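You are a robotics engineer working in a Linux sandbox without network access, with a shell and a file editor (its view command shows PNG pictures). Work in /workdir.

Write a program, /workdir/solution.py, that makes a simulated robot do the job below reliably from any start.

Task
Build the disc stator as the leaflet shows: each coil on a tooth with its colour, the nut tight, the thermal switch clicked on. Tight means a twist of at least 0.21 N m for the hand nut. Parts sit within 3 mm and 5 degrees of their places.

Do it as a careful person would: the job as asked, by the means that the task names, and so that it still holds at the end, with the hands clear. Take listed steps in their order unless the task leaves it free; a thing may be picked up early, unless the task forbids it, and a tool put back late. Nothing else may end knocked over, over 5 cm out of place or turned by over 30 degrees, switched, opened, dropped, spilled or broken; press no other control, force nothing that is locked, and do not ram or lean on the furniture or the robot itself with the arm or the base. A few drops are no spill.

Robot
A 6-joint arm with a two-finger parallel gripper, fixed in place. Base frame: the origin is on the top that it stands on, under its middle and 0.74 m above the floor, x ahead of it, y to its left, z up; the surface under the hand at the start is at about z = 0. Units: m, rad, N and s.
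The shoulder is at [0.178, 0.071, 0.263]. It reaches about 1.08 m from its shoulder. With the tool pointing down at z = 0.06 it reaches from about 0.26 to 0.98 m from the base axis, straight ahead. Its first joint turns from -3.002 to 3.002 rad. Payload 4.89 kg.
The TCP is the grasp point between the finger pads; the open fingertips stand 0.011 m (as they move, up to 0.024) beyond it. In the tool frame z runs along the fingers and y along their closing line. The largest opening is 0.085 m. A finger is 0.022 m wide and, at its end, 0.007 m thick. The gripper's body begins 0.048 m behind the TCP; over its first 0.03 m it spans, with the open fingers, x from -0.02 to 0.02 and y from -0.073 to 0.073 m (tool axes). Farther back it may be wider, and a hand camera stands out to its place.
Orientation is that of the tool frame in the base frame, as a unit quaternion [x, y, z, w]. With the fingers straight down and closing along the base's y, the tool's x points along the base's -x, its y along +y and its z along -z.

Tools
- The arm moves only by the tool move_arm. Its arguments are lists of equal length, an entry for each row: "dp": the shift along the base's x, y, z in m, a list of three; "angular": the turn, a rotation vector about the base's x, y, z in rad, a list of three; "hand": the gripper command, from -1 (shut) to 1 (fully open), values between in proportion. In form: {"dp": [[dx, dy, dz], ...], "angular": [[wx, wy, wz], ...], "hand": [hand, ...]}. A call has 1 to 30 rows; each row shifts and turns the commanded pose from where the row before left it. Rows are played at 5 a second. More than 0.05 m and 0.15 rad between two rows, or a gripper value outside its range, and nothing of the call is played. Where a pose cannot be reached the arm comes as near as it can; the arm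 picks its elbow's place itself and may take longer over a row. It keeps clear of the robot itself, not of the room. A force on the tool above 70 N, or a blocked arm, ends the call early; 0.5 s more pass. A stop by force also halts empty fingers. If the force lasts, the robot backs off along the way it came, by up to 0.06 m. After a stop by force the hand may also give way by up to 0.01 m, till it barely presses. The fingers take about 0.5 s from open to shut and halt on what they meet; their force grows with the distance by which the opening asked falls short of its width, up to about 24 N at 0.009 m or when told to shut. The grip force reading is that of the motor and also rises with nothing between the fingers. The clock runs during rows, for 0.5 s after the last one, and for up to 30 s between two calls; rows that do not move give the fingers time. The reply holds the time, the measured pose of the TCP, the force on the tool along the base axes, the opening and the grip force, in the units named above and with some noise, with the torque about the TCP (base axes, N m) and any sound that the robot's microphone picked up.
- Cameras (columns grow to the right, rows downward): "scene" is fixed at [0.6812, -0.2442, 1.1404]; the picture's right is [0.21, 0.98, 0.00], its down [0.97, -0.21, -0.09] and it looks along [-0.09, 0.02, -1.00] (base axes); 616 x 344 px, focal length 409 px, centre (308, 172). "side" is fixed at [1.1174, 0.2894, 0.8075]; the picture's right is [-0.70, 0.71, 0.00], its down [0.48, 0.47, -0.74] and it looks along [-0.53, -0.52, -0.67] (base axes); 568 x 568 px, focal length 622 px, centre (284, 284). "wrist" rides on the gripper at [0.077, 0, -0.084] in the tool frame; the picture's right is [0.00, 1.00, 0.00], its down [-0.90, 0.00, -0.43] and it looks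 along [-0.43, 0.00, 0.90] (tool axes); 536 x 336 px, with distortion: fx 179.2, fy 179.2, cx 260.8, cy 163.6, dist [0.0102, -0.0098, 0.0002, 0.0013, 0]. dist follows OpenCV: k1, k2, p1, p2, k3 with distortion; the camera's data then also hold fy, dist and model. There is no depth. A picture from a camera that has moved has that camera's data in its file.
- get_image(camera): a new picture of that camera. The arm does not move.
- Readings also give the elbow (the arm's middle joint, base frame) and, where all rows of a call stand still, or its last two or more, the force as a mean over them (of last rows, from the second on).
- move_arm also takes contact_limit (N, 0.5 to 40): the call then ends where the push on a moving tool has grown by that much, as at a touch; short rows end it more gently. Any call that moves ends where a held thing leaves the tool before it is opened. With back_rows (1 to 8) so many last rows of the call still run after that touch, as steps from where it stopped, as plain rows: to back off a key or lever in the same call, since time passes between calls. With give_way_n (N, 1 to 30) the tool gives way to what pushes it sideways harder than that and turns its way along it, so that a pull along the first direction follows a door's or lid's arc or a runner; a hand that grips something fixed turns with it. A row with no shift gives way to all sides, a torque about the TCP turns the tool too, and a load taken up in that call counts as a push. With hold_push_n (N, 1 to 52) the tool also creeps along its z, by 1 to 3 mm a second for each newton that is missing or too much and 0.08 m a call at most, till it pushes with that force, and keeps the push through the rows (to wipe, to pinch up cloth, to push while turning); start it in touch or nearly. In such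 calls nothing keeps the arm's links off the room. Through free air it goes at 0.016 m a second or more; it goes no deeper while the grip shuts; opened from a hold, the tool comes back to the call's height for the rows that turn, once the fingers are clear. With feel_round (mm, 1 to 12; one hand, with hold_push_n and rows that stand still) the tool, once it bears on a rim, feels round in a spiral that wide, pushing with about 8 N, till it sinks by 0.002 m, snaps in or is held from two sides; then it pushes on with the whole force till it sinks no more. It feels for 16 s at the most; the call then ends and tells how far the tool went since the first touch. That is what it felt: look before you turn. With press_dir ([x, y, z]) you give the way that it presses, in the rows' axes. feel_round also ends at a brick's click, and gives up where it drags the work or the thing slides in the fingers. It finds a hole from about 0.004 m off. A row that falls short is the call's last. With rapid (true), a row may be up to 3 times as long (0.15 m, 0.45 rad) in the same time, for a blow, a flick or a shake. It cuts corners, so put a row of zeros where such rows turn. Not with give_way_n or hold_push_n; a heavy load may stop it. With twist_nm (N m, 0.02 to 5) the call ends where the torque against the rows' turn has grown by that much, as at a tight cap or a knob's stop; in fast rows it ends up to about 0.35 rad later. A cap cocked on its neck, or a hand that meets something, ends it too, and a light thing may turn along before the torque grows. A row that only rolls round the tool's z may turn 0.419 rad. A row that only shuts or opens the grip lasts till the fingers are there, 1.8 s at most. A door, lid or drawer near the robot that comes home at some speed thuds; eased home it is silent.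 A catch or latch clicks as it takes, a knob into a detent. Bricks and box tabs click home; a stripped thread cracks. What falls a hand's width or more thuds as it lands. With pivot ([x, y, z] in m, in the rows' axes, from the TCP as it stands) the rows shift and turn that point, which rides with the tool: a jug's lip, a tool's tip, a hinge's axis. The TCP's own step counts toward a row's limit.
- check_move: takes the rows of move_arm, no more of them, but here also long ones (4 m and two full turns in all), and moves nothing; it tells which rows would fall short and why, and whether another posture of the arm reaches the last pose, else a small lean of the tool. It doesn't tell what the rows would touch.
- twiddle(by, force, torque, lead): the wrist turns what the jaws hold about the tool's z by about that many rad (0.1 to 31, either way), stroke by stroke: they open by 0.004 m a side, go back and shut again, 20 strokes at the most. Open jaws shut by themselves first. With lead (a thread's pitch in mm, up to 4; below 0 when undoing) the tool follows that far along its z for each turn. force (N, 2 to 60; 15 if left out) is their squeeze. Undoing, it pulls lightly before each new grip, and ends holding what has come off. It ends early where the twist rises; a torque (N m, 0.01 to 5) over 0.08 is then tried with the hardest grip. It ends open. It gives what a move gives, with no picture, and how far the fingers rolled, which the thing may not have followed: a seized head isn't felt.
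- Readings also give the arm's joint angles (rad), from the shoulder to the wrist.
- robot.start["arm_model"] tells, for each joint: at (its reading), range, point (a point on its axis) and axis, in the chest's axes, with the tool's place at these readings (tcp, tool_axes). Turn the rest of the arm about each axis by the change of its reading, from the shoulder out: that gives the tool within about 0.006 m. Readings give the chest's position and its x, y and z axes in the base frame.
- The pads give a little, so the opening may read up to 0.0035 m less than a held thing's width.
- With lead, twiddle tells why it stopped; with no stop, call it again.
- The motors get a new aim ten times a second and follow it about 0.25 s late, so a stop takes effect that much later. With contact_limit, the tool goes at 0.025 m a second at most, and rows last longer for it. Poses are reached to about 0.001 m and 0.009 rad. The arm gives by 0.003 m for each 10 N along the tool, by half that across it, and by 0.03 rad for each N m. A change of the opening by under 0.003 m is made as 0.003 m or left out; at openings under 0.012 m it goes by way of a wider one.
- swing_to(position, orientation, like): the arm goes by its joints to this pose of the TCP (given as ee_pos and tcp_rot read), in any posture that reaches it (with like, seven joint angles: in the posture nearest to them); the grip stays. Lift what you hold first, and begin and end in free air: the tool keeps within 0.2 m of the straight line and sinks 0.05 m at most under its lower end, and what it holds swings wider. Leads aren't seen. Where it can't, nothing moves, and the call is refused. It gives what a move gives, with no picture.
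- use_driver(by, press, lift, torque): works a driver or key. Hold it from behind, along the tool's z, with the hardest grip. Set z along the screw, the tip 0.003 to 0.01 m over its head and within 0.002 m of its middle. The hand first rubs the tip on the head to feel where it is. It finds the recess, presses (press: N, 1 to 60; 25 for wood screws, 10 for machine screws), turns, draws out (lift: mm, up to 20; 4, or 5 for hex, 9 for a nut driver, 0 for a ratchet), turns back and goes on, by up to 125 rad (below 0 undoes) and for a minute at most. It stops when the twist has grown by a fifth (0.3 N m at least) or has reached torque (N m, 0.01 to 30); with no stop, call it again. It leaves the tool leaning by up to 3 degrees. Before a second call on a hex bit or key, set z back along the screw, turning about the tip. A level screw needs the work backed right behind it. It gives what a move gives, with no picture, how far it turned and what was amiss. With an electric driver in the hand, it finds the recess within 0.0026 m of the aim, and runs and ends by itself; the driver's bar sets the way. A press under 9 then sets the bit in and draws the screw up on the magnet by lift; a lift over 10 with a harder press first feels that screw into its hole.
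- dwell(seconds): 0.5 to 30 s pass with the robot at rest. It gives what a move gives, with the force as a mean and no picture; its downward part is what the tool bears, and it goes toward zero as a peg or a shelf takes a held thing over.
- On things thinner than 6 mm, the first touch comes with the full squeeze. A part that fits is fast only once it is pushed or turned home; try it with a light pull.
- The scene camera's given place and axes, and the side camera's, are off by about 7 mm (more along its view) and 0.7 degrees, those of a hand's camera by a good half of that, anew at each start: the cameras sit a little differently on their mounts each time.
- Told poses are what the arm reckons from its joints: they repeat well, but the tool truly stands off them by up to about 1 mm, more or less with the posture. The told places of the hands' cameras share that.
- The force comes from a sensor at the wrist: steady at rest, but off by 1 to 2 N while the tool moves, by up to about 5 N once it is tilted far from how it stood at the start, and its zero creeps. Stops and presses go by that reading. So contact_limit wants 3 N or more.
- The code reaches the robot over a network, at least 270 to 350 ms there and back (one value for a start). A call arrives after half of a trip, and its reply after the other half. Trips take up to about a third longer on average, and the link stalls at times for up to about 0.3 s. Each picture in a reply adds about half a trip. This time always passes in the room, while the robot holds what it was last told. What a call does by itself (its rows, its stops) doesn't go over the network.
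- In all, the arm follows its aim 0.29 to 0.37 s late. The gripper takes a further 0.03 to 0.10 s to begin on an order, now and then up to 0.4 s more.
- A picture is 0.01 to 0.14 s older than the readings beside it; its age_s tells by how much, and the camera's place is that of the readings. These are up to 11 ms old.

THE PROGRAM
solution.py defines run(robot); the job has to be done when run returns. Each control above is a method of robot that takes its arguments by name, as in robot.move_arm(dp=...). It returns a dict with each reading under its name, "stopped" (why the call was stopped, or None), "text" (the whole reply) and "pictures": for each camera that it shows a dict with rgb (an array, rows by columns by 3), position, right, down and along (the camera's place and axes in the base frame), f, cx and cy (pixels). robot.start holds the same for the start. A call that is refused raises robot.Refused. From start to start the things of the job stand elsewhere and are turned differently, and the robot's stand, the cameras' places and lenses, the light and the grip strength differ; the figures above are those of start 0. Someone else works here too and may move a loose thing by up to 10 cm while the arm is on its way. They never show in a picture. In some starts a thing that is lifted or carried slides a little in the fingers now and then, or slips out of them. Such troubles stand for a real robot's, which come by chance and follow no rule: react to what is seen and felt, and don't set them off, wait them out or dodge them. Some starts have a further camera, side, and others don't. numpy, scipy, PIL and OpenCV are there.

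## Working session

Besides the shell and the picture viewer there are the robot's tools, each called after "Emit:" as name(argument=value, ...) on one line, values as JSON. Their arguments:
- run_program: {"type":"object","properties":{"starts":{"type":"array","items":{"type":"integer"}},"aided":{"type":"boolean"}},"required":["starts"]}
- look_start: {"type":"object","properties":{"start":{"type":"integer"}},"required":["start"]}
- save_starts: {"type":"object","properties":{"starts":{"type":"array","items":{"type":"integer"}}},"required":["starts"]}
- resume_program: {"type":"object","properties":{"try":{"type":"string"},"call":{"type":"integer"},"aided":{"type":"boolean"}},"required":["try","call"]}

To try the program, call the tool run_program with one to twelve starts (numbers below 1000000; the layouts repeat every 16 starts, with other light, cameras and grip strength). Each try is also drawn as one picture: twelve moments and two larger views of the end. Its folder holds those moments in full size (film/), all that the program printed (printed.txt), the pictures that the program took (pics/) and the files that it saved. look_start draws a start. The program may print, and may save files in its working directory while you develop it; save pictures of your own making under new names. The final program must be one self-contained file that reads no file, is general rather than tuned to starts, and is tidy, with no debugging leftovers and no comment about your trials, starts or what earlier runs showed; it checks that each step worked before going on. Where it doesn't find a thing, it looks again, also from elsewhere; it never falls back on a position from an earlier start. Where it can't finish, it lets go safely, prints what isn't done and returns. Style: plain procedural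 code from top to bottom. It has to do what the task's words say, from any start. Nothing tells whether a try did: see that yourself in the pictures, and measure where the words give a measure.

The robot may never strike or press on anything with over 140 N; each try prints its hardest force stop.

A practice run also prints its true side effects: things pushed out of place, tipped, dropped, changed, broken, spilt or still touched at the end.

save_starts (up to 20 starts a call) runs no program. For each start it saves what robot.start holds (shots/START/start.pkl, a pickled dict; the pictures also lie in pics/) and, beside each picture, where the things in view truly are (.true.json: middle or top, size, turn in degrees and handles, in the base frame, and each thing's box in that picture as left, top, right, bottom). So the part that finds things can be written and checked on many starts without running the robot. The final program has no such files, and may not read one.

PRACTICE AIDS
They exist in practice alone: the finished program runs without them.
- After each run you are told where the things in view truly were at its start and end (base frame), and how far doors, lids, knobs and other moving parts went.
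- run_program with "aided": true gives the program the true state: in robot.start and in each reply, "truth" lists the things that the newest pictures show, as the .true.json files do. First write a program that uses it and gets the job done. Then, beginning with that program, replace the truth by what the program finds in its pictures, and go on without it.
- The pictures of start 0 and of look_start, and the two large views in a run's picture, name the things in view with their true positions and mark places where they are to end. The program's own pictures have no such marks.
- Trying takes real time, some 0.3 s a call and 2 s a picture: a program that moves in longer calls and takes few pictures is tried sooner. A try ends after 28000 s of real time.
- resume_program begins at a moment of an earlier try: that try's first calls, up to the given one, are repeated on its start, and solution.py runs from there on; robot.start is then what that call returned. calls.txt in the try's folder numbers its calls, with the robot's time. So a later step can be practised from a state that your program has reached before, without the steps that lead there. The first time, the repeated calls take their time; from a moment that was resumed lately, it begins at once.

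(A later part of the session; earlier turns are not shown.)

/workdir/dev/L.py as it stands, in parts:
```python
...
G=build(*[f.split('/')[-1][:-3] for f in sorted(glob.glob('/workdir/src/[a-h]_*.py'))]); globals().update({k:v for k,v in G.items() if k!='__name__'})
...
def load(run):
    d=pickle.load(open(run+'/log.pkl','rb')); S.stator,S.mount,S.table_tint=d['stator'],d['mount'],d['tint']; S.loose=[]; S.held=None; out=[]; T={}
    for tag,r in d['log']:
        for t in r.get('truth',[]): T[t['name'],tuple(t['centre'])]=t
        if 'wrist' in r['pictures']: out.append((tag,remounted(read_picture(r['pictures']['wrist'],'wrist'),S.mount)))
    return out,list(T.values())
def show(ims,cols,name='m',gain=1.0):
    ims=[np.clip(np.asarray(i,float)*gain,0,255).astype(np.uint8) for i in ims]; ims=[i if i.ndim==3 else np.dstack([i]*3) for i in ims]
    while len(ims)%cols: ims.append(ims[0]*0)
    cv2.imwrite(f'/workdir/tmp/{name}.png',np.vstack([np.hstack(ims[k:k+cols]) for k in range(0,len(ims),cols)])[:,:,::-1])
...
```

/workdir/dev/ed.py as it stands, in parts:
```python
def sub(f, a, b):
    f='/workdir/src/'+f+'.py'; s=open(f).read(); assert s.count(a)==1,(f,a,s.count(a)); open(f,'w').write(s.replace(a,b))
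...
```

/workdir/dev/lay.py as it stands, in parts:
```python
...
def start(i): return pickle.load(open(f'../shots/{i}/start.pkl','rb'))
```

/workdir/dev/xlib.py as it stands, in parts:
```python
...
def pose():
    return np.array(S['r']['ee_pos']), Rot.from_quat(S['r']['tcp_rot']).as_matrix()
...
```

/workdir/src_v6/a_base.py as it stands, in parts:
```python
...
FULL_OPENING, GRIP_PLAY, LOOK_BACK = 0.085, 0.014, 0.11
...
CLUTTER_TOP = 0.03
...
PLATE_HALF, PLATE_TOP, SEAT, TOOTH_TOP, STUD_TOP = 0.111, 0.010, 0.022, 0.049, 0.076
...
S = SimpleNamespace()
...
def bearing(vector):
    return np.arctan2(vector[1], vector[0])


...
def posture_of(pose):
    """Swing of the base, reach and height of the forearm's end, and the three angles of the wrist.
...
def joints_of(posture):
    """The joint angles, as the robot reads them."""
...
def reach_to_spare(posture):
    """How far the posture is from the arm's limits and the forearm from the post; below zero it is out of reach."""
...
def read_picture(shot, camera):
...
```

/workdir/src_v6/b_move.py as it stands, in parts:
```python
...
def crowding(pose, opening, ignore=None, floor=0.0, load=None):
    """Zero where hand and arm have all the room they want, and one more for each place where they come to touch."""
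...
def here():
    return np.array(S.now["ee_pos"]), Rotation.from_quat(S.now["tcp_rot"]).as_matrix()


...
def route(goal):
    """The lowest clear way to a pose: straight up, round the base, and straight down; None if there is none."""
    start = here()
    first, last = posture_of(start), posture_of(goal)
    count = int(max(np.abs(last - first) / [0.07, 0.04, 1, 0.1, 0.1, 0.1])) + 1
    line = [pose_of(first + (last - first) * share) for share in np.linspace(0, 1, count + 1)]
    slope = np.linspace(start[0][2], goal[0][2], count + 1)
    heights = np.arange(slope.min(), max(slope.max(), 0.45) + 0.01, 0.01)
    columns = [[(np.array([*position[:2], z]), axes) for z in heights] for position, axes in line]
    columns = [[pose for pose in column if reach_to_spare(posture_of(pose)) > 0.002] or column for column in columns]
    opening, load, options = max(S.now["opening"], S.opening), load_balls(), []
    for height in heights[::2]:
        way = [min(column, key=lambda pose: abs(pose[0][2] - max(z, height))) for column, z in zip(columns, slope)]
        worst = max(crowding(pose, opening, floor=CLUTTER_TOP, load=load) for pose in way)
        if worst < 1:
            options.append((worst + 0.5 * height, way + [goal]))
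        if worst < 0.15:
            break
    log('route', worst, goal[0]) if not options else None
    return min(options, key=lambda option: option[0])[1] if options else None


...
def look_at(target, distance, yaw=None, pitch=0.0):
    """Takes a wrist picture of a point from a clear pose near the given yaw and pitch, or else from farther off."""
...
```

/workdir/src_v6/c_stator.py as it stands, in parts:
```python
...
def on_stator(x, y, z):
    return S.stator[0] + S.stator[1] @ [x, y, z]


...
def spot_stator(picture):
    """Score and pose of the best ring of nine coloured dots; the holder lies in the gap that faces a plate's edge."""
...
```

Emit:
run_program(starts=[148,149,150,151,152,153,154,155,156,157,158,159], aided=false)

```text
start 148: the program ran to its end; ended at 1169 s after 557 calls; force stops 0; side effects: none; picture: runs/063_start148/film.png
truly, at the start (base frame, m): red coil middle [0.139, -0.457, 0.012], turned 41.0 degrees; yellow coil middle [0.37, -0.9, 0.012], turned 80.0 degrees; blue coil middle [0.152, -0.67, 0.012], turned -25.0 degrees; red coil middle [0.425, -0.765, 0.012], turned -177.0 degrees; yellow coil middle [0.468, -0.937, 0.012], turned 2.0 degrees; blue coil middle [0.285, -0.378, 0.012], turned -63.0 degrees; red coil middle [0.542, -0.754, 0.012], turned -127.0 degrees; yellow coil middle [0.025, -0.438, 0.012], turned 52.0 degrees; blue coil middle [0.344, -0.441, 0.012], turned 3.0 degrees; centre bush middle [0.679, -0.613, 0.012], turned 137.0 degrees; connection board middle [0.08, -0.52, 0.009], turned 136.0 degrees; hand nut middle [0.258, -0.474, 0.008], turned 98.0 degrees; thermal switch middle [0.263, -0.804, 0.008], turned 165.0 degrees; leaflet middle [0.021, -0.772, 0.133],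 turned 131.0 degrees; scrap tray middle [-0.078, -0.325, 0.015], turned 135.0 degrees; new carbon brush middle [0.019, -0.26, 0.029], turned 135.0 degrees
truly, at the end (base frame, m): red coil middle [0.366, -0.656, 0.034], turned -15.0 degrees; yellow coil middle [0.363, -0.614, 0.034], turned 25.0 degrees; blue coil middle [0.343, -0.69, 0.034], turned -55.0 degrees; red coil middle [0.265, -0.683, 0.034], turned -135.0 degrees; yellow coil middle [0.302, -0.701, 0.034], turned -95.0 degrees; blue coil middle [0.247, -0.646, 0.034], turned -175.0 degrees; red coil middle [0.291, -0.581, 0.034], turned 105.0 degrees; yellow coil middle [0.258, -0.606, 0.034], turned 145.0 degrees; blue coil middle [0.333, -0.585, 0.034], turned 65.0 degrees; centre bush middle [0.308, -0.64, 0.034], turned 136.0 degrees; connection board middle [0.308, -0.64, 0.055], turned 136.0 degrees; hand nut middle [0.307, -0.64, 0.072], turned 81.0 degrees; thermal switch middle [0.378, -0.569, 0.035], turned 135.0 degrees; leaflet middle [0.021, -0.772, 0.133], turned 131.0 degrees
Trying again: the fingers did not close on the red coil.
Trying again: the yellow coil slipped out of the fingers.
Trying again: the blue coil slipped out of the fingers.
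The stator is built.

start 149: the program ran to its end; ended at 1005 s after 487 calls; force stops 0; side effects: none; picture: runs/063_start149/film.png
truly, at the start (base frame, m): red coil middle [0.353, -0.439, 0.012], turned 61.0 degrees; yellow coil middle [0.433, -0.132, 0.012], turned 109.0 degrees; blue coil middle [0.725, -0.318, 0.012], turned 30.0 degrees; red coil middle [0.7, -0.208, 0.012], turned 56.0 degrees; yellow coil middle [0.618, -0.259, 0.012], turned 68.0 degrees; blue coil middle [0.358, -0.123, 0.012], turned -95.0 degrees; red coil middle [0.596, -0.402, 0.012], turned 137.0 degrees; yellow coil middle [0.196, -0.118, 0.012], turned 20.0 degrees; blue coil middle [0.104, -0.293, 0.012], turned 67.0 degrees; centre bush middle [0.427, -0.441, 0.012], turned 158.0 degrees; connection board middle [0.233, -0.3, 0.009], turned 170.0 degrees; hand nut middle [0.149, -0.518, 0.008], turned 109.0 degrees; thermal switch middle [0.855, -0.402, 0.008], turned -175.0 degrees; leaflet middle [0.484, -0.592, 0.133], turned -179.0 degrees; scrap tray middle [-0.075, -0.335, 0.015], turned -180.0 degrees
truly, at the end (base frame, m): red coil middle [0.473, -0.255, 0.034], turned 30.0 degrees; yellow coil middle [0.44, -0.228, 0.034], turned 70.0 degrees; blue coil middle [0.48, -0.295, 0.034], turned -10.0 degrees; red coil middle [0.368, -0.254, 0.034], turned 150.0 degrees; yellow coil middle [0.459, -0.332, 0.034], turned -50.0 degrees; blue coil middle [0.381, -0.331, 0.034], turned -130.0 degrees; red coil middle [0.42, -0.346, 0.034], turned -91.0 degrees; yellow coil middle [0.36, -0.296, 0.034], turned -170.0 degrees; blue coil middle [0.399, -0.228, 0.034], turned 110.0 degrees; centre bush middle [0.42, -0.285, 0.034], turned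 -112.0 degrees; connection board middle [0.42, -0.285, 0.055], turned -68.0 degrees; hand nut middle [0.42, -0.285, 0.072], turned -164.0 degrees; thermal switch middle [0.42, -0.185, 0.035], turned 180.0 degrees; leaflet middle [0.484, -0.592, 0.133], turned -179.0 degrees
Trying again: the connection board slipped out of the fingers.
Trying again: the hand nut slipped out of the fingers.
The stator is built.

start 150: the program ran to its end; ended at 22 s after 19 calls; force stops 0; side effects: none; picture: runs/063_start150/film.png
truly, at the start (base frame, m): red coil middle [0.523, -0.36, 0.012], turned -86.0 degrees; yellow coil middle [0.953, -0.229, 0.012], turned -13.0 degrees; blue coil middle [0.681, -0.173, 0.012], turned -2.0 degrees; red coil middle [0.794, -0.304, 0.012], turned -135.0 degrees; yellow coil middle [0.653, -0.237, 0.012], turned 88.0 degrees; blue coil middle [0.293, -0.101, 0.012], turned 49.0 degrees; red coil middle [0.803, -0.112, 0.012], turned -11.0 degrees; yellow coil middle [0.513, -0.033, 0.012], turned -108.0 degrees; blue coil middle [0.447, -0.383, 0.012], turned -123.0 degrees; centre bush middle [0.771, -0.406, 0.012], turned -164.0 degrees; connection board middle [0.207, -0.402, 0.009], turned 18.0 degrees; hand nut middle [0.166, -0.134, 0.008], turned 176.0 degrees; thermal switch middle [0.655, -0.414, 0.008], turned 130.0 degrees; leaflet middle [0.504, -0.552, 0.133], turned 177.0 degrees; leaflet middle [-0.15, -0.539, 0.133], turned -180.0 degrees
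truly, at the end (base frame, m): red coil middle [0.523, -0.36, 0.012], turned -86.0 degrees; yellow coil middle [0.953, -0.229, 0.012], turned -13.0 degrees; blue coil middle [0.681, -0.173, 0.012], turned -2.0 degrees; red coil middle [0.794, -0.304, 0.012], turned -135.0 degrees; yellow coil middle [0.653, -0.237, 0.012], turned 88.0 degrees; blue coil middle [0.293, -0.101, 0.012], turned 49.0 degrees; red coil middle [0.803, -0.112, 0.012], turned -11.0 degrees; yellow coil middle [0.513, -0.033, 0.012], turned -108.0 degrees; blue coil middle [0.447, -0.383, 0.012], turned -123.0 degrees; centre bush middle [0.771, -0.406, 0.012], turned -164.0 degrees; connection board middle [0.207, -0.402, 0.009], turned 18.0 degrees; hand nut middle [0.166, -0.134, 0.008], turned 176.0 degrees; thermal switch middle [0.655, -0.414, 0.008], turned 130.0 degrees; leaflet middle [0.504, -0.552, 0.133], turned 177.0 degrees; leaflet middle [-0.15, -0.539, 0.133], turned -180.0 degrees
Stopped: the stator was not found. Not done: red coil, yellow coil, blue coil, centre bush, connection board, hand nut, thermal switch.

start 151: the program ran to its end; ended at 1010 s after 494 calls; force stops 0; side effects: none; picture: runs/063_start151/film.png
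truly, at the start (base frame, m): red coil middle [0.253, -0.217, 0.012], turned 159.0 degrees; yellow coil middle [0.413, -0.644, 0.012], turned 147.0 degrees; blue coil middle [0.262, -0.697, 0.012], turned 114.0 degrees; red coil middle [0.568, -0.677, 0.012], turned 180.0 degrees; yellow coil middle [0.407, -0.525, 0.012], turned -38.0 degrees; blue coil middle [0.281, -0.361, 0.012], turned -134.0 degrees; red coil middle [0.47, -0.819, 0.012], turned -159.0 degrees; yellow coil middle [-0.195, -0.375, 0.012], turned 89.0 degrees; blue coil middle [0.092, -0.61, 0.012], turned 2.0 degrees; centre bush middle [0.351, -0.419, 0.012], turned 35.0 degrees; connection board middle [-0.042, -0.442, 0.009], turned -131.0 degrees; hand nut middle [-0.006, -0.255, 0.008], turned -130.0 degrees; thermal switch middle [0.323, -0.589, 0.008], turned -143.0 degrees; leaflet middle [-0.006, -0.724, 0.133], turned 135.0 degrees
truly, at the end (base frame, m): red coil middle [0.123, -0.541, 0.034], turned -135.0 degrees; yellow coil middle [0.116, -0.464, 0.034], turned 145.0 degrees; blue coil middle [0.192, -0.443, 0.034], turned 65.0 degrees; red coil middle [0.226, -0.514, 0.034], turned -15.0 degrees; yellow coil middle [0.222, -0.473, 0.034], turned 25.0 degrees; blue coil middle [0.106, -0.503, 0.034], turned -175.0 degrees; red coil middle [0.15, -0.44, 0.034], turned 105.0 degrees; yellow coil middle [0.161, -0.559, 0.034], turned -95.0 degrees; blue coil middle [0.201, -0.549, 0.034], turned -55.0 degrees; centre bush middle [0.166, -0.498, 0.034], turned -56.0 degrees; connection board middle [0.166, -0.499, 0.055], turned 138.0 degrees; hand nut middle [0.166, -0.499, 0.072], turned 122.0 degrees; thermal switch middle [0.237, -0.428, 0.035], turned 135.0 degrees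; leaflet middle [-0.006, -0.724, 0.133], turned 135.0 degrees
Trying again: the red coil slipped out of the fingers.
Trying again: the blue coil slipped out of the fingers.
The stator is built.

start 152: the program ran to its end; ended at 999 s after 472 calls; force stops 0; side effects: none; picture: runs/063_start152/film.png
truly, at the start (base frame, m): red coil middle [0.57, -0.06, 0.012], turned -131.0 degrees; yellow coil middle [0.538, -0.433, 0.012], turned -1.0 degrees; blue coil middle [0.779, -0.129, 0.012], turned 147.0 degrees; red coil middle [0.634, -0.428, 0.012], turned 89.0 degrees; yellow coil middle [0.93, -0.312, 0.012], turned -30.0 degrees; blue coil middle [0.176, -0.492, 0.012], turned 147.0 degrees; red coil middle [0.829, -0.321, 0.012], turned 123.0 degrees; yellow coil middle [0.283, -0.054, 0.012], turned -16.0 degrees; blue coil middle [0.323, -0.386, 0.012], turned -8.0 degrees; centre bush middle [0.834, -0.515, 0.012], turned -111.0 degrees; connection board middle [0.361, -0.175, 0.009], turned 74.0 degrees; hand nut middle [0.151, -0.405, 0.008], turned 133.0 degrees; thermal switch middle [0.838, -0.126, 0.008], turned -5.0 degrees; scrap tray middle [0.025, -0.335, 0.015], turned -180.0 degrees; new carbon brush middle [0.047, -0.22, 0.029], turned -180.0 degrees; new carbon brush middle [-0.007, -0.22, 0.029], turned -180.0 degrees
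truly, at the end (base frame, m): red coil middle [0.519, -0.346, 0.034], turned -90.0 degrees; yellow coil middle [0.46, -0.296, 0.034], turned -170.0 degrees; blue coil middle [0.48, -0.332, 0.034], turned -130.0 degrees; red coil middle [0.573, -0.255, 0.034], turned 30.0 degrees; yellow coil middle [0.559, -0.331, 0.034], turned -50.0 degrees; blue coil middle [0.499, -0.227, 0.034], turned 110.0 degrees; red coil middle [0.468, -0.254, 0.034], turned 150.0 degrees; yellow coil middle [0.541, -0.228, 0.034], turned 71.0 degrees; blue coil middle [0.58, -0.296, 0.034], turned -10.0 degrees; centre bush middle [0.52, -0.285, 0.034], turned -42.0 degrees; connection board middle [0.52, -0.285, 0.055], turned 75.0 degrees; hand nut middle [0.52, -0.285, 0.072], turned 156.0 degrees; thermal switch middle [0.52, -0.185, 0.035], turned 179.0 degrees; leaflet middle [0.519, -0.597, 0.133], turned -178.0 degrees
Trying again: the fingers did not close on the yellow coil.
Trying again: the yellow coil slipped out of the fingers.
The stator is built.

start 153: the program ran to its end; ended at 856 s after 434 calls; force stops 0; side effects: none; picture: runs/063_start153/film.png
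truly, at the start (base frame, m): red coil middle [0.238, -0.229, 0.012], turned 167.0 degrees; yellow coil middle [0.705, -0.366, 0.012], turned -34.0 degrees; blue coil middle [0.921, -0.257, 0.012], turned 149.0 degrees; red coil middle [0.686, -0.158, 0.012], turned -23.0 degrees; yellow coil middle [0.78, -0.155, 0.012], turned 106.0 degrees; blue coil middle [0.496, -0.423, 0.012], turned -17.0 degrees; red coil middle [0.522, -0.111, 0.012], turned 40.0 degrees; yellow coil middle [0.413, -0.076, 0.012], turned 141.0 degrees; blue coil middle [0.17, -0.498, 0.012], turned -179.0 degrees; centre bush middle [0.622, -0.422, 0.012], turned -76.0 degrees; connection board middle [0.3, -0.327, 0.009], turned 89.0 degrees; hand nut middle [0.394, -0.415, 0.008], turned -84.0 degrees; thermal switch middle [0.793, -0.243, 0.008], turned 20.0 degrees
truly, at the end (base frame, m): red coil middle [0.572, -0.254, 0.034], turned 30.0 degrees; yellow coil middle [0.46, -0.296, 0.034], turned -170.0 degrees; blue coil middle [0.481, -0.331, 0.034], turned -130.0 degrees; red coil middle [0.467, -0.255, 0.034], turned 150.0 degrees; yellow coil middle [0.559, -0.332, 0.034], turned -50.0 degrees; blue coil middle [0.58, -0.295, 0.034], turned -10.0 degrees; red coil middle [0.52, -0.346, 0.034], turned -90.0 degrees; yellow coil middle [0.541, -0.228, 0.034], turned 70.0 degrees; blue coil middle [0.499, -0.228, 0.034], turned 110.0 degrees; centre bush middle [0.52, -0.285, 0.034], turned 14.0 degrees; connection board middle [0.52, -0.285, 0.055], turned 89.0 degrees; hand nut middle [0.52, -0.285, 0.072], turned -53.0 degrees; thermal switch middle [0.52, -0.185, 0.035], turned 179.0 degrees; leaflet middle [0.489, -0.585, 0.133], turned 179.0 degrees
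Trying again: the fingers did not close on the red coil.
Trying again: the yellow coil slipped out of the fingers.
The stator is built.

start 154: the program ran to its end; ended at 1031 s after 456 calls; force stops 0; side effects: none; picture: runs/063_start154/film.png
truly, at the start (base frame, m): red coil middle [0.481, -0.436, 0.012], turned 172.0 degrees; yellow coil middle [0.748, -0.139, 0.012], turned 89.0 degrees; blue coil middle [0.949, -0.39, 0.012], turned 142.0 degrees; red coil middle [0.93, -0.063, 0.012], turned -161.0 degrees; yellow coil middle [0.934, -0.213, 0.012], turned -122.0 degrees; blue coil middle [0.492, -0.147, 0.012], turned 13.0 degrees; red coil middle [0.567, -0.454, 0.012], turned 32.0 degrees; yellow coil middle [0.593, -0.116, 0.012], turned 1.0 degrees; blue coil middle [0.295, -0.271, 0.012], turned -121.0 degrees; centre bush middle [0.775, -0.29, 0.012], turned -116.0 degrees; connection board middle [0.254, -0.492, 0.009], turned 15.0 degrees; hand nut middle [0.301, -0.168, 0.008], turned 115.0 degrees; thermal switch middle [0.735, -0.052, 0.008], turned -177.0 degrees; leaflet middle [0.584, -0.608, 0.133], turned 178.0 degrees; new carbon brush middle [0.097, -0.22, 0.029], turned -180.0 degrees
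truly, at the end (base frame, m): red coil middle [0.57, -0.346, 0.034], turned -90.0 degrees; yellow coil middle [0.609, -0.331, 0.034], turned -50.0 degrees; blue coil middle [0.63, -0.295, 0.034], turned -10.0 degrees; red coil middle [0.517, -0.255, 0.034], turned 150.0 degrees; yellow coil middle [0.51, -0.296, 0.034], turned -170.0 degrees; blue coil middle [0.549, -0.228, 0.034], turned 110.0 degrees; red coil middle [0.623, -0.255, 0.034], turned 29.0 degrees; yellow coil middle [0.591, -0.228, 0.034], turned 70.0 degrees; blue coil middle [0.531, -0.331, 0.034], turned -130.0 degrees; centre bush middle [0.57, -0.285, 0.034], turned -72.0 degrees; connection board middle [0.57, -0.285, 0.055], turned 150.0 degrees; hand nut middle [0.57, -0.285, 0.072], turned 141.0 degrees; thermal switch middle [0.57, -0.185, 0.035], turned 180.0 degrees; leaflet middle [0.584, -0.608, 0.133], turned 178.0 degrees
Trying again: the fingers did not close on the red coil.
The stator is built.

start 155: the program ran to its end; ended at 1077 s after 503 calls; force stops 0; side effects: none; picture: runs/063_start155/film.png
truly, at the start (base frame, m): red coil middle [0.414, -0.416, 0.012], turned 177.0 degrees; yellow coil middle [0.602, -0.422, 0.012], turned 83.0 degrees; blue coil middle [0.642, -0.229, 0.012], turned 47.0 degrees; red coil middle [0.732, -0.108, 0.012], turned 153.0 degrees; yellow coil middle [0.462, -0.088, 0.012], turned -158.0 degrees; blue coil middle [0.259, -0.148, 0.012], turned 111.0 degrees; red coil middle [0.884, -0.456, 0.012], turned 169.0 degrees; yellow coil middle [0.31, -0.235, 0.012], turned 81.0 degrees; blue coil middle [0.126, -0.426, 0.012], turned -70.0 degrees; centre bush middle [0.704, -0.309, 0.012], turned -11.0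 degrees; connection board middle [0.158, -0.263, 0.009], turned -70.0 degrees; hand nut middle [0.205, -0.455, 0.008], turned -68.0 degrees; thermal switch middle [0.711, -0.445, 0.008], turned -38.0 degrees
truly, at the end (base frame, m): red coil middle [0.522, -0.255, 0.034], turned 30.0 degrees; yellow coil middle [0.491, -0.228, 0.034], turned 70.0 degrees; blue coil middle [0.53, -0.296, 0.034], turned -10.0 degrees; red coil middle [0.47, -0.346, 0.034], turned -91.0 degrees; yellow coil middle [0.51, -0.331, 0.034], turned -50.0 degrees; blue coil middle [0.431, -0.332, 0.034], turned -130.0 degrees; red coil middle [0.417, -0.254, 0.034], turned 150.0 degrees; yellow coil middle [0.41, -0.295, 0.034], turned -170.0 degrees; blue coil middle [0.449, -0.228, 0.034], turned 110.0 degrees; centre bush middle [0.47, -0.285, 0.034], turned -102.0 degrees; connection board middle [0.47, -0.285, 0.055], turned -22.0 degrees; hand nut middle [0.47, -0.285, 0.072], turned -48.0 degrees; thermal switch middle [0.47, -0.185, 0.035], turned 180.0 degrees; leaflet middle [0.466, -0.591, 0.133], turned -178.0 degrees
Trying again: the hand nut slipped out of the fingers.
The stator is built.

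start 156: the program ran to its end; ended at 895 s after 428 calls; force stops 0; side effects: none; picture: runs/063_start156/film.png
truly, at the start (base frame, m): red coil middle [0.451, -0.427, 0.012], turned -142.0 degrees; yellow coil middle [0.691, -0.249, 0.012], turned 148.0 degrees; blue coil middle [0.844, -0.449, 0.012], turned -57.0 degrees; red coil middle [0.602, -0.111, 0.012], turned 25.0 degrees; yellow coil middle [0.955, -0.233, 0.012], turned -137.0 degrees; blue coil middle [0.408, -0.106, 0.012], turned 31.0 degrees; red coil middle [0.707, -0.397, 0.012], turned 3.0 degrees; yellow coil middle [0.209, -0.34, 0.012], turned 114.0 degrees; blue coil middle [0.318, -0.286, 0.012], turned 131.0 degrees; centre bush middle [0.788, -0.207, 0.012], turned 49.0 degrees; connection board middle [0.352, -0.409, 0.009], turned 83.0 degrees; hand nut middle [0.255, -0.415, 0.008], turned -27.0 degrees; thermal switch middle [0.79, -0.3, 0.008], turned 27.0 degrees; leaflet middle [0.592, -0.598, 0.133], turned 179.0 degrees
truly, at the end (base frame, m): red coil middle [0.521, -0.345, 0.034], turned -90.0 degrees; yellow coil middle [0.541, -0.228, 0.034], turned 70.0 degrees; blue coil middle [0.481, -0.331, 0.034], turned -129.0 degrees; red coil middle [0.573, -0.254, 0.034], turned 30.0 degrees; yellow coil middle [0.559, -0.331, 0.034], turned -50.0 degrees; blue coil middle [0.5, -0.228, 0.034], turned 110.0 degrees; red coil middle [0.467, -0.254, 0.034], turned 150.0 degrees; yellow coil middle [0.46, -0.295, 0.034], turned -170.0 degrees; blue coil middle [0.58, -0.296, 0.034], turned -10.0 degrees; centre bush middle [0.52, -0.285, 0.034], turned 3.0 degrees; connection board middle [0.52, -0.285, 0.055], turned 128.0 degrees; hand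 nut middle [0.52, -0.285, 0.072], turned -40.0 degrees; thermal switch middle [0.52, -0.185, 0.035], turned 180.0 degrees; leaflet middle [0.592, -0.598, 0.133], turned 179.0 degrees
Trying again: the red coil slipped out of the fingers.
The stator is built.

start 157: the program ran to its end; ended at 1180 s after 530 calls; force stops 0; side effects: none; picture: runs/063_start157/film.png
truly, at the start (base frame, m): red coil middle [0.124, -0.308, 0.012], turned 60.0 degrees; yellow coil middle [0.422, -0.719, 0.012], turned -26.0 degrees; blue coil middle [0.389, -0.85, 0.012], turned 157.0 degrees; red coil middle [0.336, -0.553, 0.012], turned 146.0 degrees; yellow coil middle [0.281, -0.648, 0.012], turned 26.0 degrees; blue coil middle [0.297, -0.388, 0.012], turned 155.0 degrees; red coil middle [0.228, -0.89, 0.012], turned -51.0 degrees; yellow coil middle [0.03, -0.422, 0.012], turned -35.0 degrees; blue coil middle [-0.114, -0.332, 0.012], turned 153.0 degrees; centre bush middle [0.263, -0.818, 0.012], turned -115.0 degrees; connection board middle [-0.111, -0.509, 0.009], turned 144.0 degrees; hand nut middle [-0.201, -0.397, 0.008], turned -165.0 degrees; thermal switch middle [0.089, -0.71, 0.008], turned -31.0 degrees
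truly, at the end (base frame, m): red coil middle [0.088, -0.577, 0.034], turned -135.0 degrees; yellow coil middle [0.186, -0.509, 0.034], turned 25.0 degrees; blue coil middle [0.157, -0.479, 0.034], turned 65.0 degrees; red coil middle [0.189, -0.55, 0.034], turned -15.0 degrees; yellow coil middle [0.126, -0.595, 0.034], turned -95.0 degrees; blue coil middle [0.07, -0.539, 0.034], turned -175.0 degrees; red coil middle [0.115, -0.476, 0.034], turned 105.0 degrees; yellow coil middle [0.081, -0.5, 0.034], turned 145.0 degrees; blue coil middle [0.165, -0.584, 0.034], turned -55.0 degrees; centre bush middle [0.13, -0.534, 0.034], turned 20.0 degrees; connection board middle [0.131, -0.534, 0.055], turned 99.0 degrees; hand nut middle [0.131, -0.534, 0.072], turned 109.0 degrees; thermal switch middle [0.202, -0.463, 0.035], turned 135.0 degrees; leaflet middle [-0.118, -0.738, 0.133], turned 136.0 degrees
The stator is built.

start 158: the program ran to its end; ended at 1154 s after 534 calls; force stops 0; side effects: none; picture: runs/063_start158/film.png
truly, at the start (base frame, m): red coil middle [0.335, -0.165, 0.012], turned 24.0 degrees; yellow coil middle [0.838, -0.048, 0.012], turned -174.0 degrees; blue coil middle [1.005, -0.193, 0.012], turned 48.0 degrees; red coil middle [0.859, -0.376, 0.012], turned -172.0 degrees; yellow coil middle [1.029, -0.272, 0.012], turned -90.0 degrees; blue coil middle [0.32, -0.392, 0.012], turned -89.0 degrees; red coil middle [0.871, -0.254, 0.012], turned -143.0 degrees; yellow coil middle [0.595, -0.045, 0.012], turned 13.0 degrees; blue coil middle [0.357, -0.266, 0.012], turned 123.0 degrees; centre bush middle [0.909, -0.106, 0.012], turned 88.0 degrees; connection board middle [0.501, -0.267, 0.009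], turned 137.0 degrees; hand nut middle [0.543, -0.382, 0.008], turned 19.0 degrees; thermal switch middle [0.911, -0.176, 0.008], turned 94.0 degrees
truly, at the end (base frame, m): red coil middle [0.618, -0.204, 0.034], turned 150.0 degrees; yellow coil middle [0.709, -0.282, 0.034], turned -51.0 degrees; blue coil middle [0.73, -0.245, 0.034], turned -10.0 degrees; red coil middle [0.723, -0.205, 0.034], turned 30.0 degrees; yellow coil middle [0.691, -0.178, 0.034], turned 70.0 degrees; blue coil middle [0.65, -0.178, 0.034], turned 110.0 degrees; red coil middle [0.67, -0.296, 0.034], turned -90.0 degrees; yellow coil middle [0.61, -0.245, 0.034], turned -170.0 degrees; blue coil middle [0.631, -0.281, 0.034], turned -131.0 degrees; centre bush middle [0.671, -0.235, 0.034], turned 43.0 degrees; connection board middle [0.67, -0.235, 0.055], turned 137.0 degrees; hand nut middle [0.67, -0.235, 0.072], turned -2.0 degrees; thermal switch middle [0.67, -0.135, 0.035], turned 180.0 degrees; leaflet middle [0.694, -0.541, 0.133], turned 177.0 degrees
Trying again: the yellow coil slipped out of the fingers.
Trying again: the yellow coil slipped out of the fingers.
Trying again: the blue coil slipped out of the fingers.
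Trying again: the thermal switch slipped out of the fingers.
The stator is built.

start 159: the program ran to its end; ended at 1229 s after 514 calls; force stops 0; side effects: none; picture: runs/063_start159/film.png
truly, at the start (base frame, m): red coil middle [0.221, -0.279, 0.012], turned -38.0 degrees; yellow coil middle [0.706, -0.286, 0.012], turned -7.0 degrees; blue coil middle [0.756, -0.41, 0.012], turned 135.0 degrees; red coil middle [0.875, -0.43, 0.012], turned -80.0 degrees; yellow coil middle [0.513, -0.045, 0.012], turned -30.0 degrees; blue coil middle [0.297, -0.167, 0.012], turned -34.0 degrees; red coil middle [0.833, -0.212, 0.012], turned -56.0 degrees; yellow coil middle [0.101, -0.341, 0.012], turned 101.0 degrees; blue coil middle [0.168, -0.446, 0.012], turned 161.0 degrees; centre bush middle [0.605, -0.072, 0.012], turned -160.0 degrees; connection board middle [0.326, -0.416, 0.009], turned -104.0 degrees; hand nut middle [0.439, -0.449, 0.008], turned -62.0 degrees; thermal switch middle [0.537, -0.45, 0.008], turned -3.0 degrees
truly, at the end (base frame, m): red coil middle [0.47, -0.346, 0.034], turned -90.0 degrees; yellow coil middle [0.41, -0.296, 0.034], turned -170.0 degrees; blue coil middle [0.431, -0.332, 0.034], turned -130.0 degrees; red coil middle [0.523, -0.254, 0.034], turned 30.0 degrees; yellow coil middle [0.491, -0.228, 0.034], turned 70.0 degrees; blue coil middle [0.53, -0.295, 0.034], turned -10.0 degrees; red coil middle [0.417, -0.254, 0.034], turned 150.0 degrees; yellow coil middle [0.509, -0.332, 0.034], turned -50.0 degrees; blue coil middle [0.45, -0.228, 0.034], turned 110.0 degrees; centre bush middle [0.47, -0.285, 0.034], turned -70.0 degrees; connection board middle [0.47, -0.285, 0.055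], turned -105.0 degrees; hand nut middle [0.47, -0.285, 0.072], turned -40.0 degrees; thermal switch middle [0.47, -0.185, 0.035], turned 179.0 degrees; leaflet middle [0.48, -0.602, 0.133], turned -177.0 degrees
Trying again: the fingers did not close on the blue coil.
The stator is built.
```

View /workdir/runs/063_start150/film.png

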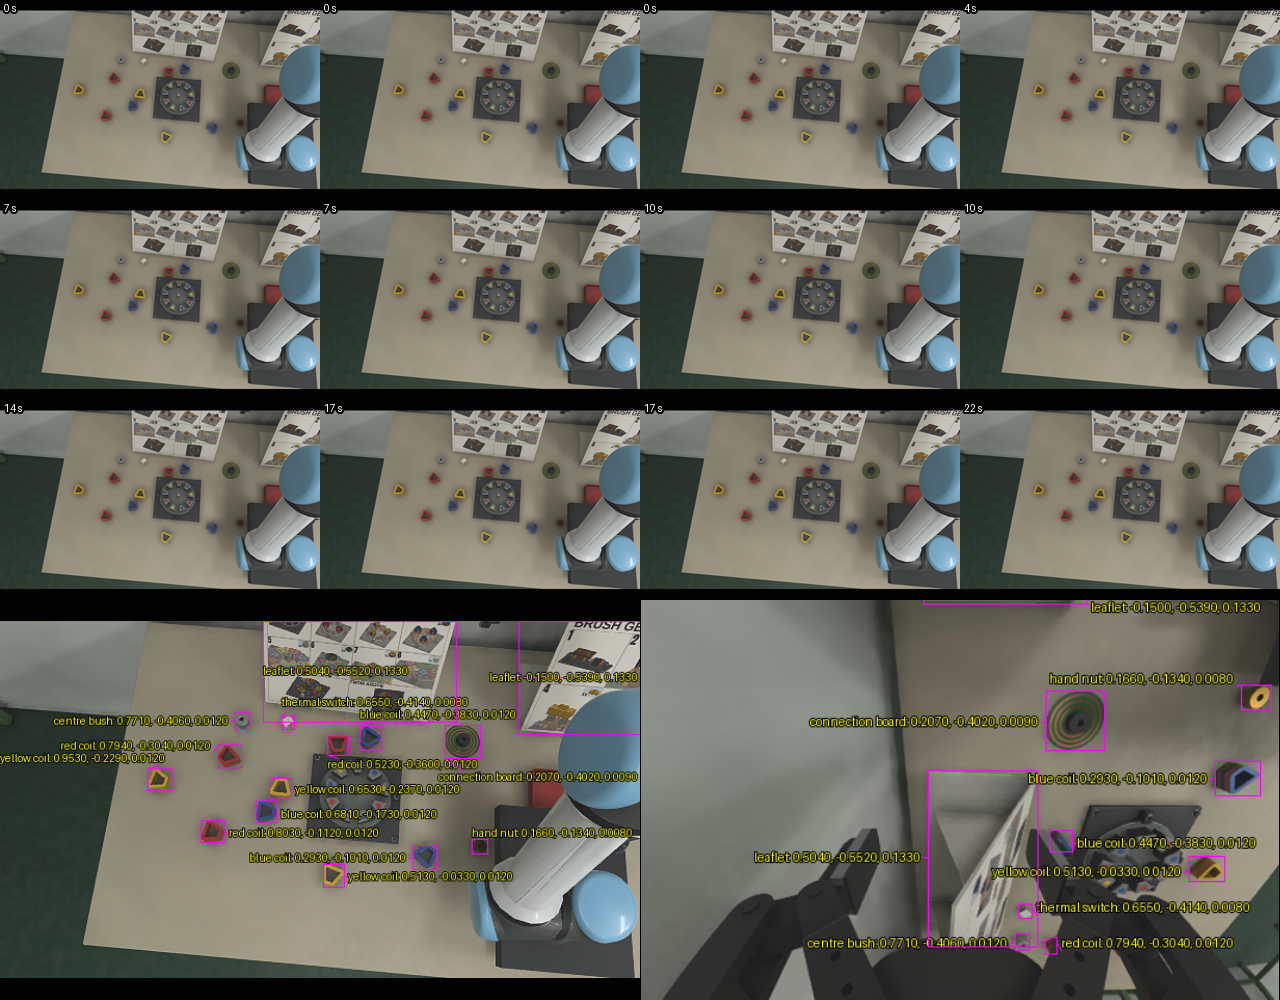

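```bash
cd /workdir; cat runs/063_start150/calls.txt | tr '\n' ';'; ls runs/063_start150/pics | grep png | tr '\n' ' '; cd dev; cat > s150.py <<'E'
from L import *
import json
from PIL import Image
def rd(f):
    j=json.load(open(f[:-4]+'.json')); j['rgb']=np.array(Image.open(f).convert('RGB')); return read_picture(j,f[:-4].split('_')[-1])
if __name__=='__main__':
    ims=[]
    for f in sorted(glob.glob('/workdir/runs/063_start150/pics/*.png')):
        p=rd(f); s,pose=spot_stator(p); print(f.split('/')[-1],p.position,round(float(s),2),pose[0],bearing(pose[1][:,0]))
        ims.append(cv2.resize(p.rgb,(462,258)))
    show([ims[k] for k in (0,1,2,4,5,6,7,8,10)],3)
E
python3 s150.py
```

```text
1 0.2 s get_image;2 1.0 s get_image;3 2.7 s get_image;4 3.5 s get_image;5 4.4 s get_image;6 6.1 s get_image;7 6.9 s get_image;8 7.8 s get_image;9 9.5 s get_image;10 10.3 s get_image;11 11.2 s get_image;12 12.9 s get_image;13 13.7 s get_image;14 14.6 s get_image;15 16.4 s get_image;16 17.3 s get_image;17 18.2 s get_image;18 20.0 s get_image;19 21.6 s move_arm;000_scene.png 000_side.png 000_wrist.png 001_scene.png 002_wrist.png 003_wrist.png 004_scene.png 005_wrist.png 006_wrist.png 007_scene.png 008_wrist.png 009_wrist.png 010_scene.png 011_wrist.png 012_wrist.png 013_scene.png 014_wrist.png 015_wrist.png 016_scene.png 017_wrist.png 018_wrist.png 000_scene.png [0.535 0.043 1.093] 0.85 [ 0.475 -0.228  0.   ] 1.6057029118347832
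000_side.png [1.35  0.489 0.918] 0.83 [ 0.473 -0.25   0.   ] 3.0019663134302466
000_wrist.png [ 0.165 -0.598  0.356] 0.17 [ 0.235 -0.208  0.   ] 1.8151424220741026
001_scene.png [0.535 0.043 1.093] 0.85 [ 0.475 -0.228  0.   ] 1.6057029118347832
002_wrist.png [ 0.165 -0.598  0.356] 0.17 [ 0.235 -0.208  0.   ] 1.8151424220741026
003_wrist.png [ 0.165 -0.598  0.356] 0.16 [ 0.235 -0.208  0.   ] 1.8151424220741026
004_scene.png [0.535 0.043 1.093] 0.86 [ 0.475 -0.228  0.   ] 1.6057029118347832
005_wrist.png [ 0.165 -0.598  0.356] 0.16 [ 0.235 -0.208  0.   ] 1.8151424220741026
006_wrist.png [ 0.165 -0.598  0.356] 0.16 [ 0.235 -0.208  0.   ] 1.8151424220741026
007_scene.png [0.535 0.043 1.093] 0.86 [ 0.475 -0.228  0.   ] 1.6057029118347832
008_wrist.png [ 0.165 -0.598  0.356] 0.16 [ 0.235 -0.208  0.   ] 1.8151424220741026
009_wrist.png [ 0.165 -0.598  0.356] 0.17 [ 0.235 -0.208  0.   ] 1.8151424220741026
010_scene.png [0.535 0.043 1.093] 0.85 [ 0.475 -0.228  0.   ] 1.6057029118347832
011_wrist.png [ 0.165 -0.598  0.356] 0.17 [ 0.235 -0.208  0.   ] 1.8151424220741026
012_wrist.png [ 0.165 -0.598  0.356] 0.16 [ 0.235 -0.208  0.   ] 1.8151424220741026
013_scene.png [0.535 0.043 1.093] 0.85 [ 0.475 -0.228  0.   ] 1.6057029118347832
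014_wrist.png [ 0.165 -0.598  0.356] 0.16 [ 0.235 -0.208  0.   ] 1.8151424220741026
015_wrist.png [ 0.165 -0.598  0.356] 0.16 [ 0.235 -0.208  0.   ] 1.8151424220741026
016_scene.png [0.535 0.043 1.093] 0.86 [ 0.475 -0.228  0.   ] 1.6057029118347832
017_wrist.png [ 0.165 -0.598  0.356] 0.16 [ 0.235 -0.208  0.   ] 1.8151424220741026
018_wrist.png [ 0.165 -0.598  0.356] 0.16 [ 0.235 -0.208  0.   ] 1.8151424220741026
```

Emit:
save_starts(starts=[150,1000,1001,1002,1003,1004,1005,1006,1007,1008,1009,1010,1011,1012,1013,1014,1015,1016,1017,1018])

```text
shots/150: start.pkl, pics/000_scene.true.json, pics/000_wrist.true.json, pics/000_side.true.json
shots/1000: start.pkl, pics/000_scene.true.json, pics/000_wrist.true.json, pics/000_side.true.json
shots/1001: start.pkl, pics/000_scene.true.json, pics/000_wrist.true.json, pics/000_side.true.json
shots/1002: start.pkl, pics/000_scene.true.json, pics/000_wrist.true.json, pics/000_side.true.json
shots/1003: start.pkl, pics/000_scene.true.json, pics/000_wrist.true.json, pics/000_side.true.json
shots/1004: start.pkl, pics/000_scene.true.json, pics/000_wrist.true.json, pics/000_side.true.json
shots/1005: start.pkl, pics/000_scene.true.json, pics/000_wrist.true.json, pics/000_side.true.json
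shots/1006: start.pkl, pics/000_scene.true.json, pics/000_wrist.true.json, pics/000_side.true.json
shots/1007: start.pkl, pics/000_scene.true.json, pics/000_wrist.true.json, pics/000_side.true.json
shots/1008: start.pkl, pics/000_scene.true.json, pics/000_wrist.true.json, pics/000_side.true.json
shots/1009: start.pkl, pics/000_scene.true.json, pics/000_wrist.true.json, pics/000_side.true.json
shots/1010: start.pkl, pics/000_scene.true.json, pics/000_wrist.true.json, pics/000_side.true.json
shots/1011: start.pkl, pics/000_scene.true.json, pics/000_wrist.true.json, pics/000_side.true.json
shots/1012: start.pkl, pics/000_scene.true.json, pics/000_wrist.true.json, pics/000_side.true.json
shots/1013: start.pkl, pics/000_scene.true.json, pics/000_wrist.true.json, pics/000_side.true.json
shots/1014: start.pkl, pics/000_scene.true.json, pics/000_wrist.true.json, pics/000_side.true.json
shots/1015: start.pkl, pics/000_scene.true.json, pics/000_wrist.true.json, pics/000_side.true.json
shots/1016: start.pkl, pics/000_scene.true.json, pics/000_wrist.true.json, pics/000_side.true.json
shots/1017: start.pkl, pics/000_scene.true.json, pics/000_wrist.true.json, pics/000_side.true.json
shots/1018: start.pkl, pics/000_scene.true.json, pics/000_wrist.true.json, pics/000_side.true.json
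```

Emit:
save_starts(starts=[1019,1020,1021,1022,1023,1024,1025,1026,1027,1028,1029,1030,1031,1032,1033,1034,1035,1036,1037,1038])

```text
shots/1019: start.pkl, pics/000_scene.true.json, pics/000_wrist.true.json, pics/000_side.true.json
shots/1020: start.pkl, pics/000_scene.true.json, pics/000_wrist.true.json, pics/000_side.true.json
shots/1021: start.pkl, pics/000_scene.true.json, pics/000_wrist.true.json, pics/000_side.true.json
shots/1022: start.pkl, pics/000_scene.true.json, pics/000_wrist.true.json, pics/000_side.true.json
shots/1023: start.pkl, pics/000_scene.true.json, pics/000_wrist.true.json, pics/000_side.true.json
shots/1024: start.pkl, pics/000_scene.true.json, pics/000_wrist.true.json, pics/000_side.true.json
shots/1025: start.pkl, pics/000_scene.true.json, pics/000_wrist.true.json, pics/000_side.true.json
shots/1026: start.pkl, pics/000_scene.true.json, pics/000_wrist.true.json, pics/000_side.true.json
shots/1027: start.pkl, pics/000_scene.true.json, pics/000_wrist.true.json, pics/000_side.true.json
shots/1028: start.pkl, pics/000_scene.true.json, pics/000_wrist.true.json, pics/000_side.true.json
shots/1029: start.pkl, pics/000_scene.true.json, pics/000_wrist.true.json, pics/000_side.true.json
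shots/1030: start.pkl, pics/000_scene.true.json, pics/000_wrist.true.json, pics/000_side.true.json
shots/1031: start.pkl, pics/000_scene.true.json, pics/000_wrist.true.json, pics/000_side.true.json
shots/1032: start.pkl, pics/000_scene.true.json, pics/000_wrist.true.json, pics/000_side.true.json
shots/1033: start.pkl, pics/000_scene.true.json, pics/000_wrist.true.json, pics/000_side.true.json
shots/1034: start.pkl, pics/000_scene.true.json, pics/000_wrist.true.json, pics/000_side.true.json
shots/1035: start.pkl, pics/000_scene.true.json, pics/000_wrist.true.json, pics/000_side.true.json
shots/1036: start.pkl, pics/000_scene.true.json, pics/000_wrist.true.json, pics/000_side.true.json
shots/1037: start.pkl, pics/000_scene.true.json, pics/000_wrist.true.json, pics/000_side.true.json
shots/1038: start.pkl, pics/000_scene.true.json, pics/000_wrist.true.json, pics/000_side.true.json
```

Emit:
save_starts(starts=[1039,1040,1041,1042,1043,1044,1045,1046,1047,1048,1049,1050,1051,1052,1053,1054,1055,1056,1057,1058])

```text
shots/1039: start.pkl, pics/000_scene.true.json, pics/000_wrist.true.json, pics/000_side.true.json
shots/1040: start.pkl, pics/000_scene.true.json, pics/000_wrist.true.json, pics/000_side.true.json
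shots/1041: start.pkl, pics/000_scene.true.json, pics/000_wrist.true.json, pics/000_side.true.json
shots/1042: start.pkl, pics/000_scene.true.json, pics/000_wrist.true.json, pics/000_side.true.json
shots/1043: start.pkl, pics/000_scene.true.json, pics/000_wrist.true.json, pics/000_side.true.json
shots/1044: start.pkl, pics/000_scene.true.json, pics/000_wrist.true.json, pics/000_side.true.json
shots/1045: start.pkl, pics/000_scene.true.json, pics/000_wrist.true.json, pics/000_side.true.json
shots/1046: start.pkl, pics/000_scene.true.json, pics/000_wrist.true.json, pics/000_side.true.json
shots/1047: start.pkl, pics/000_scene.true.json, pics/000_wrist.true.json, pics/000_side.true.json
shots/1048: start.pkl, pics/000_scene.true.json, pics/000_wrist.true.json, pics/000_side.true.json
shots/1049: start.pkl, pics/000_scene.true.json, pics/000_wrist.true.json, pics/000_side.true.json
shots/1050: start.pkl, pics/000_scene.true.json, pics/000_wrist.true.json, pics/000_side.true.json
shots/1051: start.pkl, pics/000_scene.true.json, pics/000_wrist.true.json, pics/000_side.true.json
shots/1052: start.pkl, pics/000_scene.true.json, pics/000_wrist.true.json, pics/000_side.true.json
shots/1053: start.pkl, pics/000_scene.true.json, pics/000_wrist.true.json, pics/000_side.true.json
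shots/1054: start.pkl, pics/000_scene.true.json, pics/000_wrist.true.json, pics/000_side.true.json
shots/1055: start.pkl, pics/000_scene.true.json, pics/000_wrist.true.json, pics/000_side.true.json
shots/1056: start.pkl, pics/000_scene.true.json, pics/000_wrist.true.json, pics/000_side.true.json
shots/1057: start.pkl, pics/000_scene.true.json, pics/000_wrist.true.json, pics/000_side.true.json
shots/1058: start.pkl, pics/000_scene.true.json, pics/000_wrist.true.json, pics/000_side.true.json
```

```bash
cd /workdir/dev; cat > starts.py <<'E'
from L import *
import os,multiprocessing as mp
def one(n):
    cv2.setNumThreads(1)
    s=pickle.load(open(f'/workdir/shots/{n}/start.pkl','rb'))
    sc=[spot_stator(read_picture(s['pictures'][c],c)) for c in ('scene','wrist')]
    return n,{k:v for k,v in s.items() if k in('ee_pos','tcp_rot','opening','joint angles')},[float(x[0]) for x in sc],max(sc,key=lambda x:x[0])[1]
if __name__=='__main__':
    N=sorted(int(x) for x in os.listdir('/workdir/shots') if x.isdigit())
    try: D=pickle.load(open('/workdir/tmp/starts.pkl','rb'))
    except Exception: D={}
    with mp.Pool(os.cpu_count()) as P:
        for r in P.map(one,[n for n in N if n not in D]): D[r[0]]=r[1:]
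    pickle.dump(D,open('/workdir/tmp/starts.pkl','wb')); print(len(D))
E
python3 starts.py; cat > starts2.py <<'E'
from L import *
G['log']=lambda *a:None
D=pickle.load(open('/workdir/tmp/starts.pkl','rb'))
class Rb:
    def check_move(self,**k): return {}
for n,(now,sc,pose) in sorted(D.items()):
    S.now=now; S.stator=pose; S.loose=[]; S.held=None; S.opening=FULL_OPENING; S.wrist=1; S.robot=Rb()
    ways=[]; G['glide']=lambda *w: ways.append(w); G['take_picture']=lambda *a:None
    look_at(on_stator(0,0,TOOTH_TOP),0.3)
    h=here(); c0=crowding(h,FULL_OPENING,floor=CLUTTER_TOP); loc=(h[0]-pose[0])@pose[1]
    odd=np.abs(joints_of(posture_of(h))-now['joint angles']).max()>0.3
    cs=[round(float(crowding(p,FULL_OPENING,floor=CLUTTER_TOP)),1) for p in ways[0]] if ways else None
    if c0>0.3 or not ways or odd or max(sc)<0.6 or max(cs)>0.3:
        print(n,n%16,np.round(sc,2),'local',loc,'c0 %.2f'%c0,'ODD '+str(now['joint angles']) if odd else '', cs and (cs[:5],round(ways[0][0][0][2],2)), 'spare %.3f'%reach_to_spare(posture_of(h)))
E
python3 starts2.py
```

```text
102
39 7 [0.84 0.3 ] local [-0.077  0.244  0.378] c0 20.96 ODD [1.6, -1.644, 0.0, 1.503, -0.141, 1.571, 1.6] None spare -0.068
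71 7 [0.84 0.47] local [-0.163  0.109  0.353] c0 3.24  None spare -0.019
116 4 [0.89 0.23] local [-0.096  0.473  0.378] c0 26.68 ODD [1.515, -1.642, 0.0, 1.487, -0.155, 1.571, 1.515] None spare -0.082
125 13 [0.89 0.26] local [-0.08   0.316  0.378] c0 20.58 ODD [1.37, -1.639, 0.0, 1.463, -0.176, 1.571, 1.37] None spare -0.082
150 6 [0.85 0.17] local [-0.362  0.245  0.272] c0 3.63  None spare 0.078
```

```bash
cd /workdir/dev; python3 - <<'E'
from ed import *
sub('b_move','''    """The lowest clear way to a pose: straight up, round the base, and straight down; None if there is none."""''',
'''    """The lowest clear way to a pose: straight up, round the base, and straight down; None if there is none.

    From a tight place, a way will do that gets no tighter.
    """''')
sub('b_move','''    for height in heights[::2]:
''','''    limit = 1 + min(crowding(pose, opening, floor=CLUTTER_TOP, load=load) for pose in columns[0])
    for height in heights[::2]:
''')
sub('b_move','if worst < 1:\n            options','if worst < limit:\n            options')
E
python3 starts2.py; ls /workdir/runs | grep start71; sed -n '/^def route/,/^def travel/p' ../src/b_move.py
```

```text
39 7 [0.84 0.3 ] local [-0.077  0.244  0.378] c0 20.96 ODD [1.6, -1.644, 0.0, 1.503, -0.141, 1.571, 1.6] ([20.3, 21.0, 20.5, 18.8, 15.9], np.float64(0.44)) spare -0.068
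71 7 [0.84 0.47] local [-0.163  0.109  0.353] c0 3.24  ([3.2, 0.5, 0.0, 0.0, 0.0], np.float64(0.35)) spare -0.019
116 4 [0.89 0.23] local [-0.096  0.473  0.378] c0 26.68 ODD [1.515, -1.642, 0.0, 1.487, -0.155, 1.571, 1.515] None spare -0.082
125 13 [0.89 0.26] local [-0.08   0.316  0.378] c0 20.58 ODD [1.37, -1.639, 0.0, 1.463, -0.176, 1.571, 1.37] None spare -0.082
150 6 [0.85 0.17] local [-0.362  0.245  0.272] c0 3.63  ([1.0, 0.0, 0.0, 0.0, 0.0], np.float64(0.3)) spare 0.078
033_start71
def route(goal):
    """The lowest clear way to a pose: straight up, round the base, and straight down; None if there is none.

    From a tight place, a way will do that gets no tighter.
    """
    start = here()
    first, last = posture_of(start), posture_of(goal)
    count = int(max(np.abs(last - first) / [0.07, 0.04, 1, 0.1, 0.1, 0.1])) + 1
    line = [pose_of(first + (last - first) * share) for share in np.linspace(0, 1, count + 1)]
    slope = np.linspace(start[0][2], goal[0][2], count + 1)
    heights = np.arange(slope.min(), max(slope.max(), 0.45) + 0.01, 0.01)
    columns = [[(np.array([*position[:2], z]), axes) for z in heights] for position, axes in line]
    columns = [[pose for pose in column if reach_to_spare(posture_of(pose)) > 0.002] or column for column in columns]
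    opening, load, options = max(S.now["opening"], S.opening), load_balls(), []
    limit = 1 + min(crowding(pose, opening, floor=CLUTTER_TOP, load=load) for pose in columns[0])
    for height in heights[::2]:
        way = [min(column, key=lambda pose: abs(pose[0][2] - max(z, height))) for column, z in zip(columns, slope)]
        worst = max(crowding(pose, opening, floor=CLUTTER_TOP, load=load) for pose in way)
        if worst < limit:
            options.append((worst + 0.5 * height, way + [goal]))
        if worst < 0.15:
            break
    log('route', worst, goal[0]) if not options else None
    return min(options, key=lambda option: option[0])[1] if options else None


def travel(goal):
```

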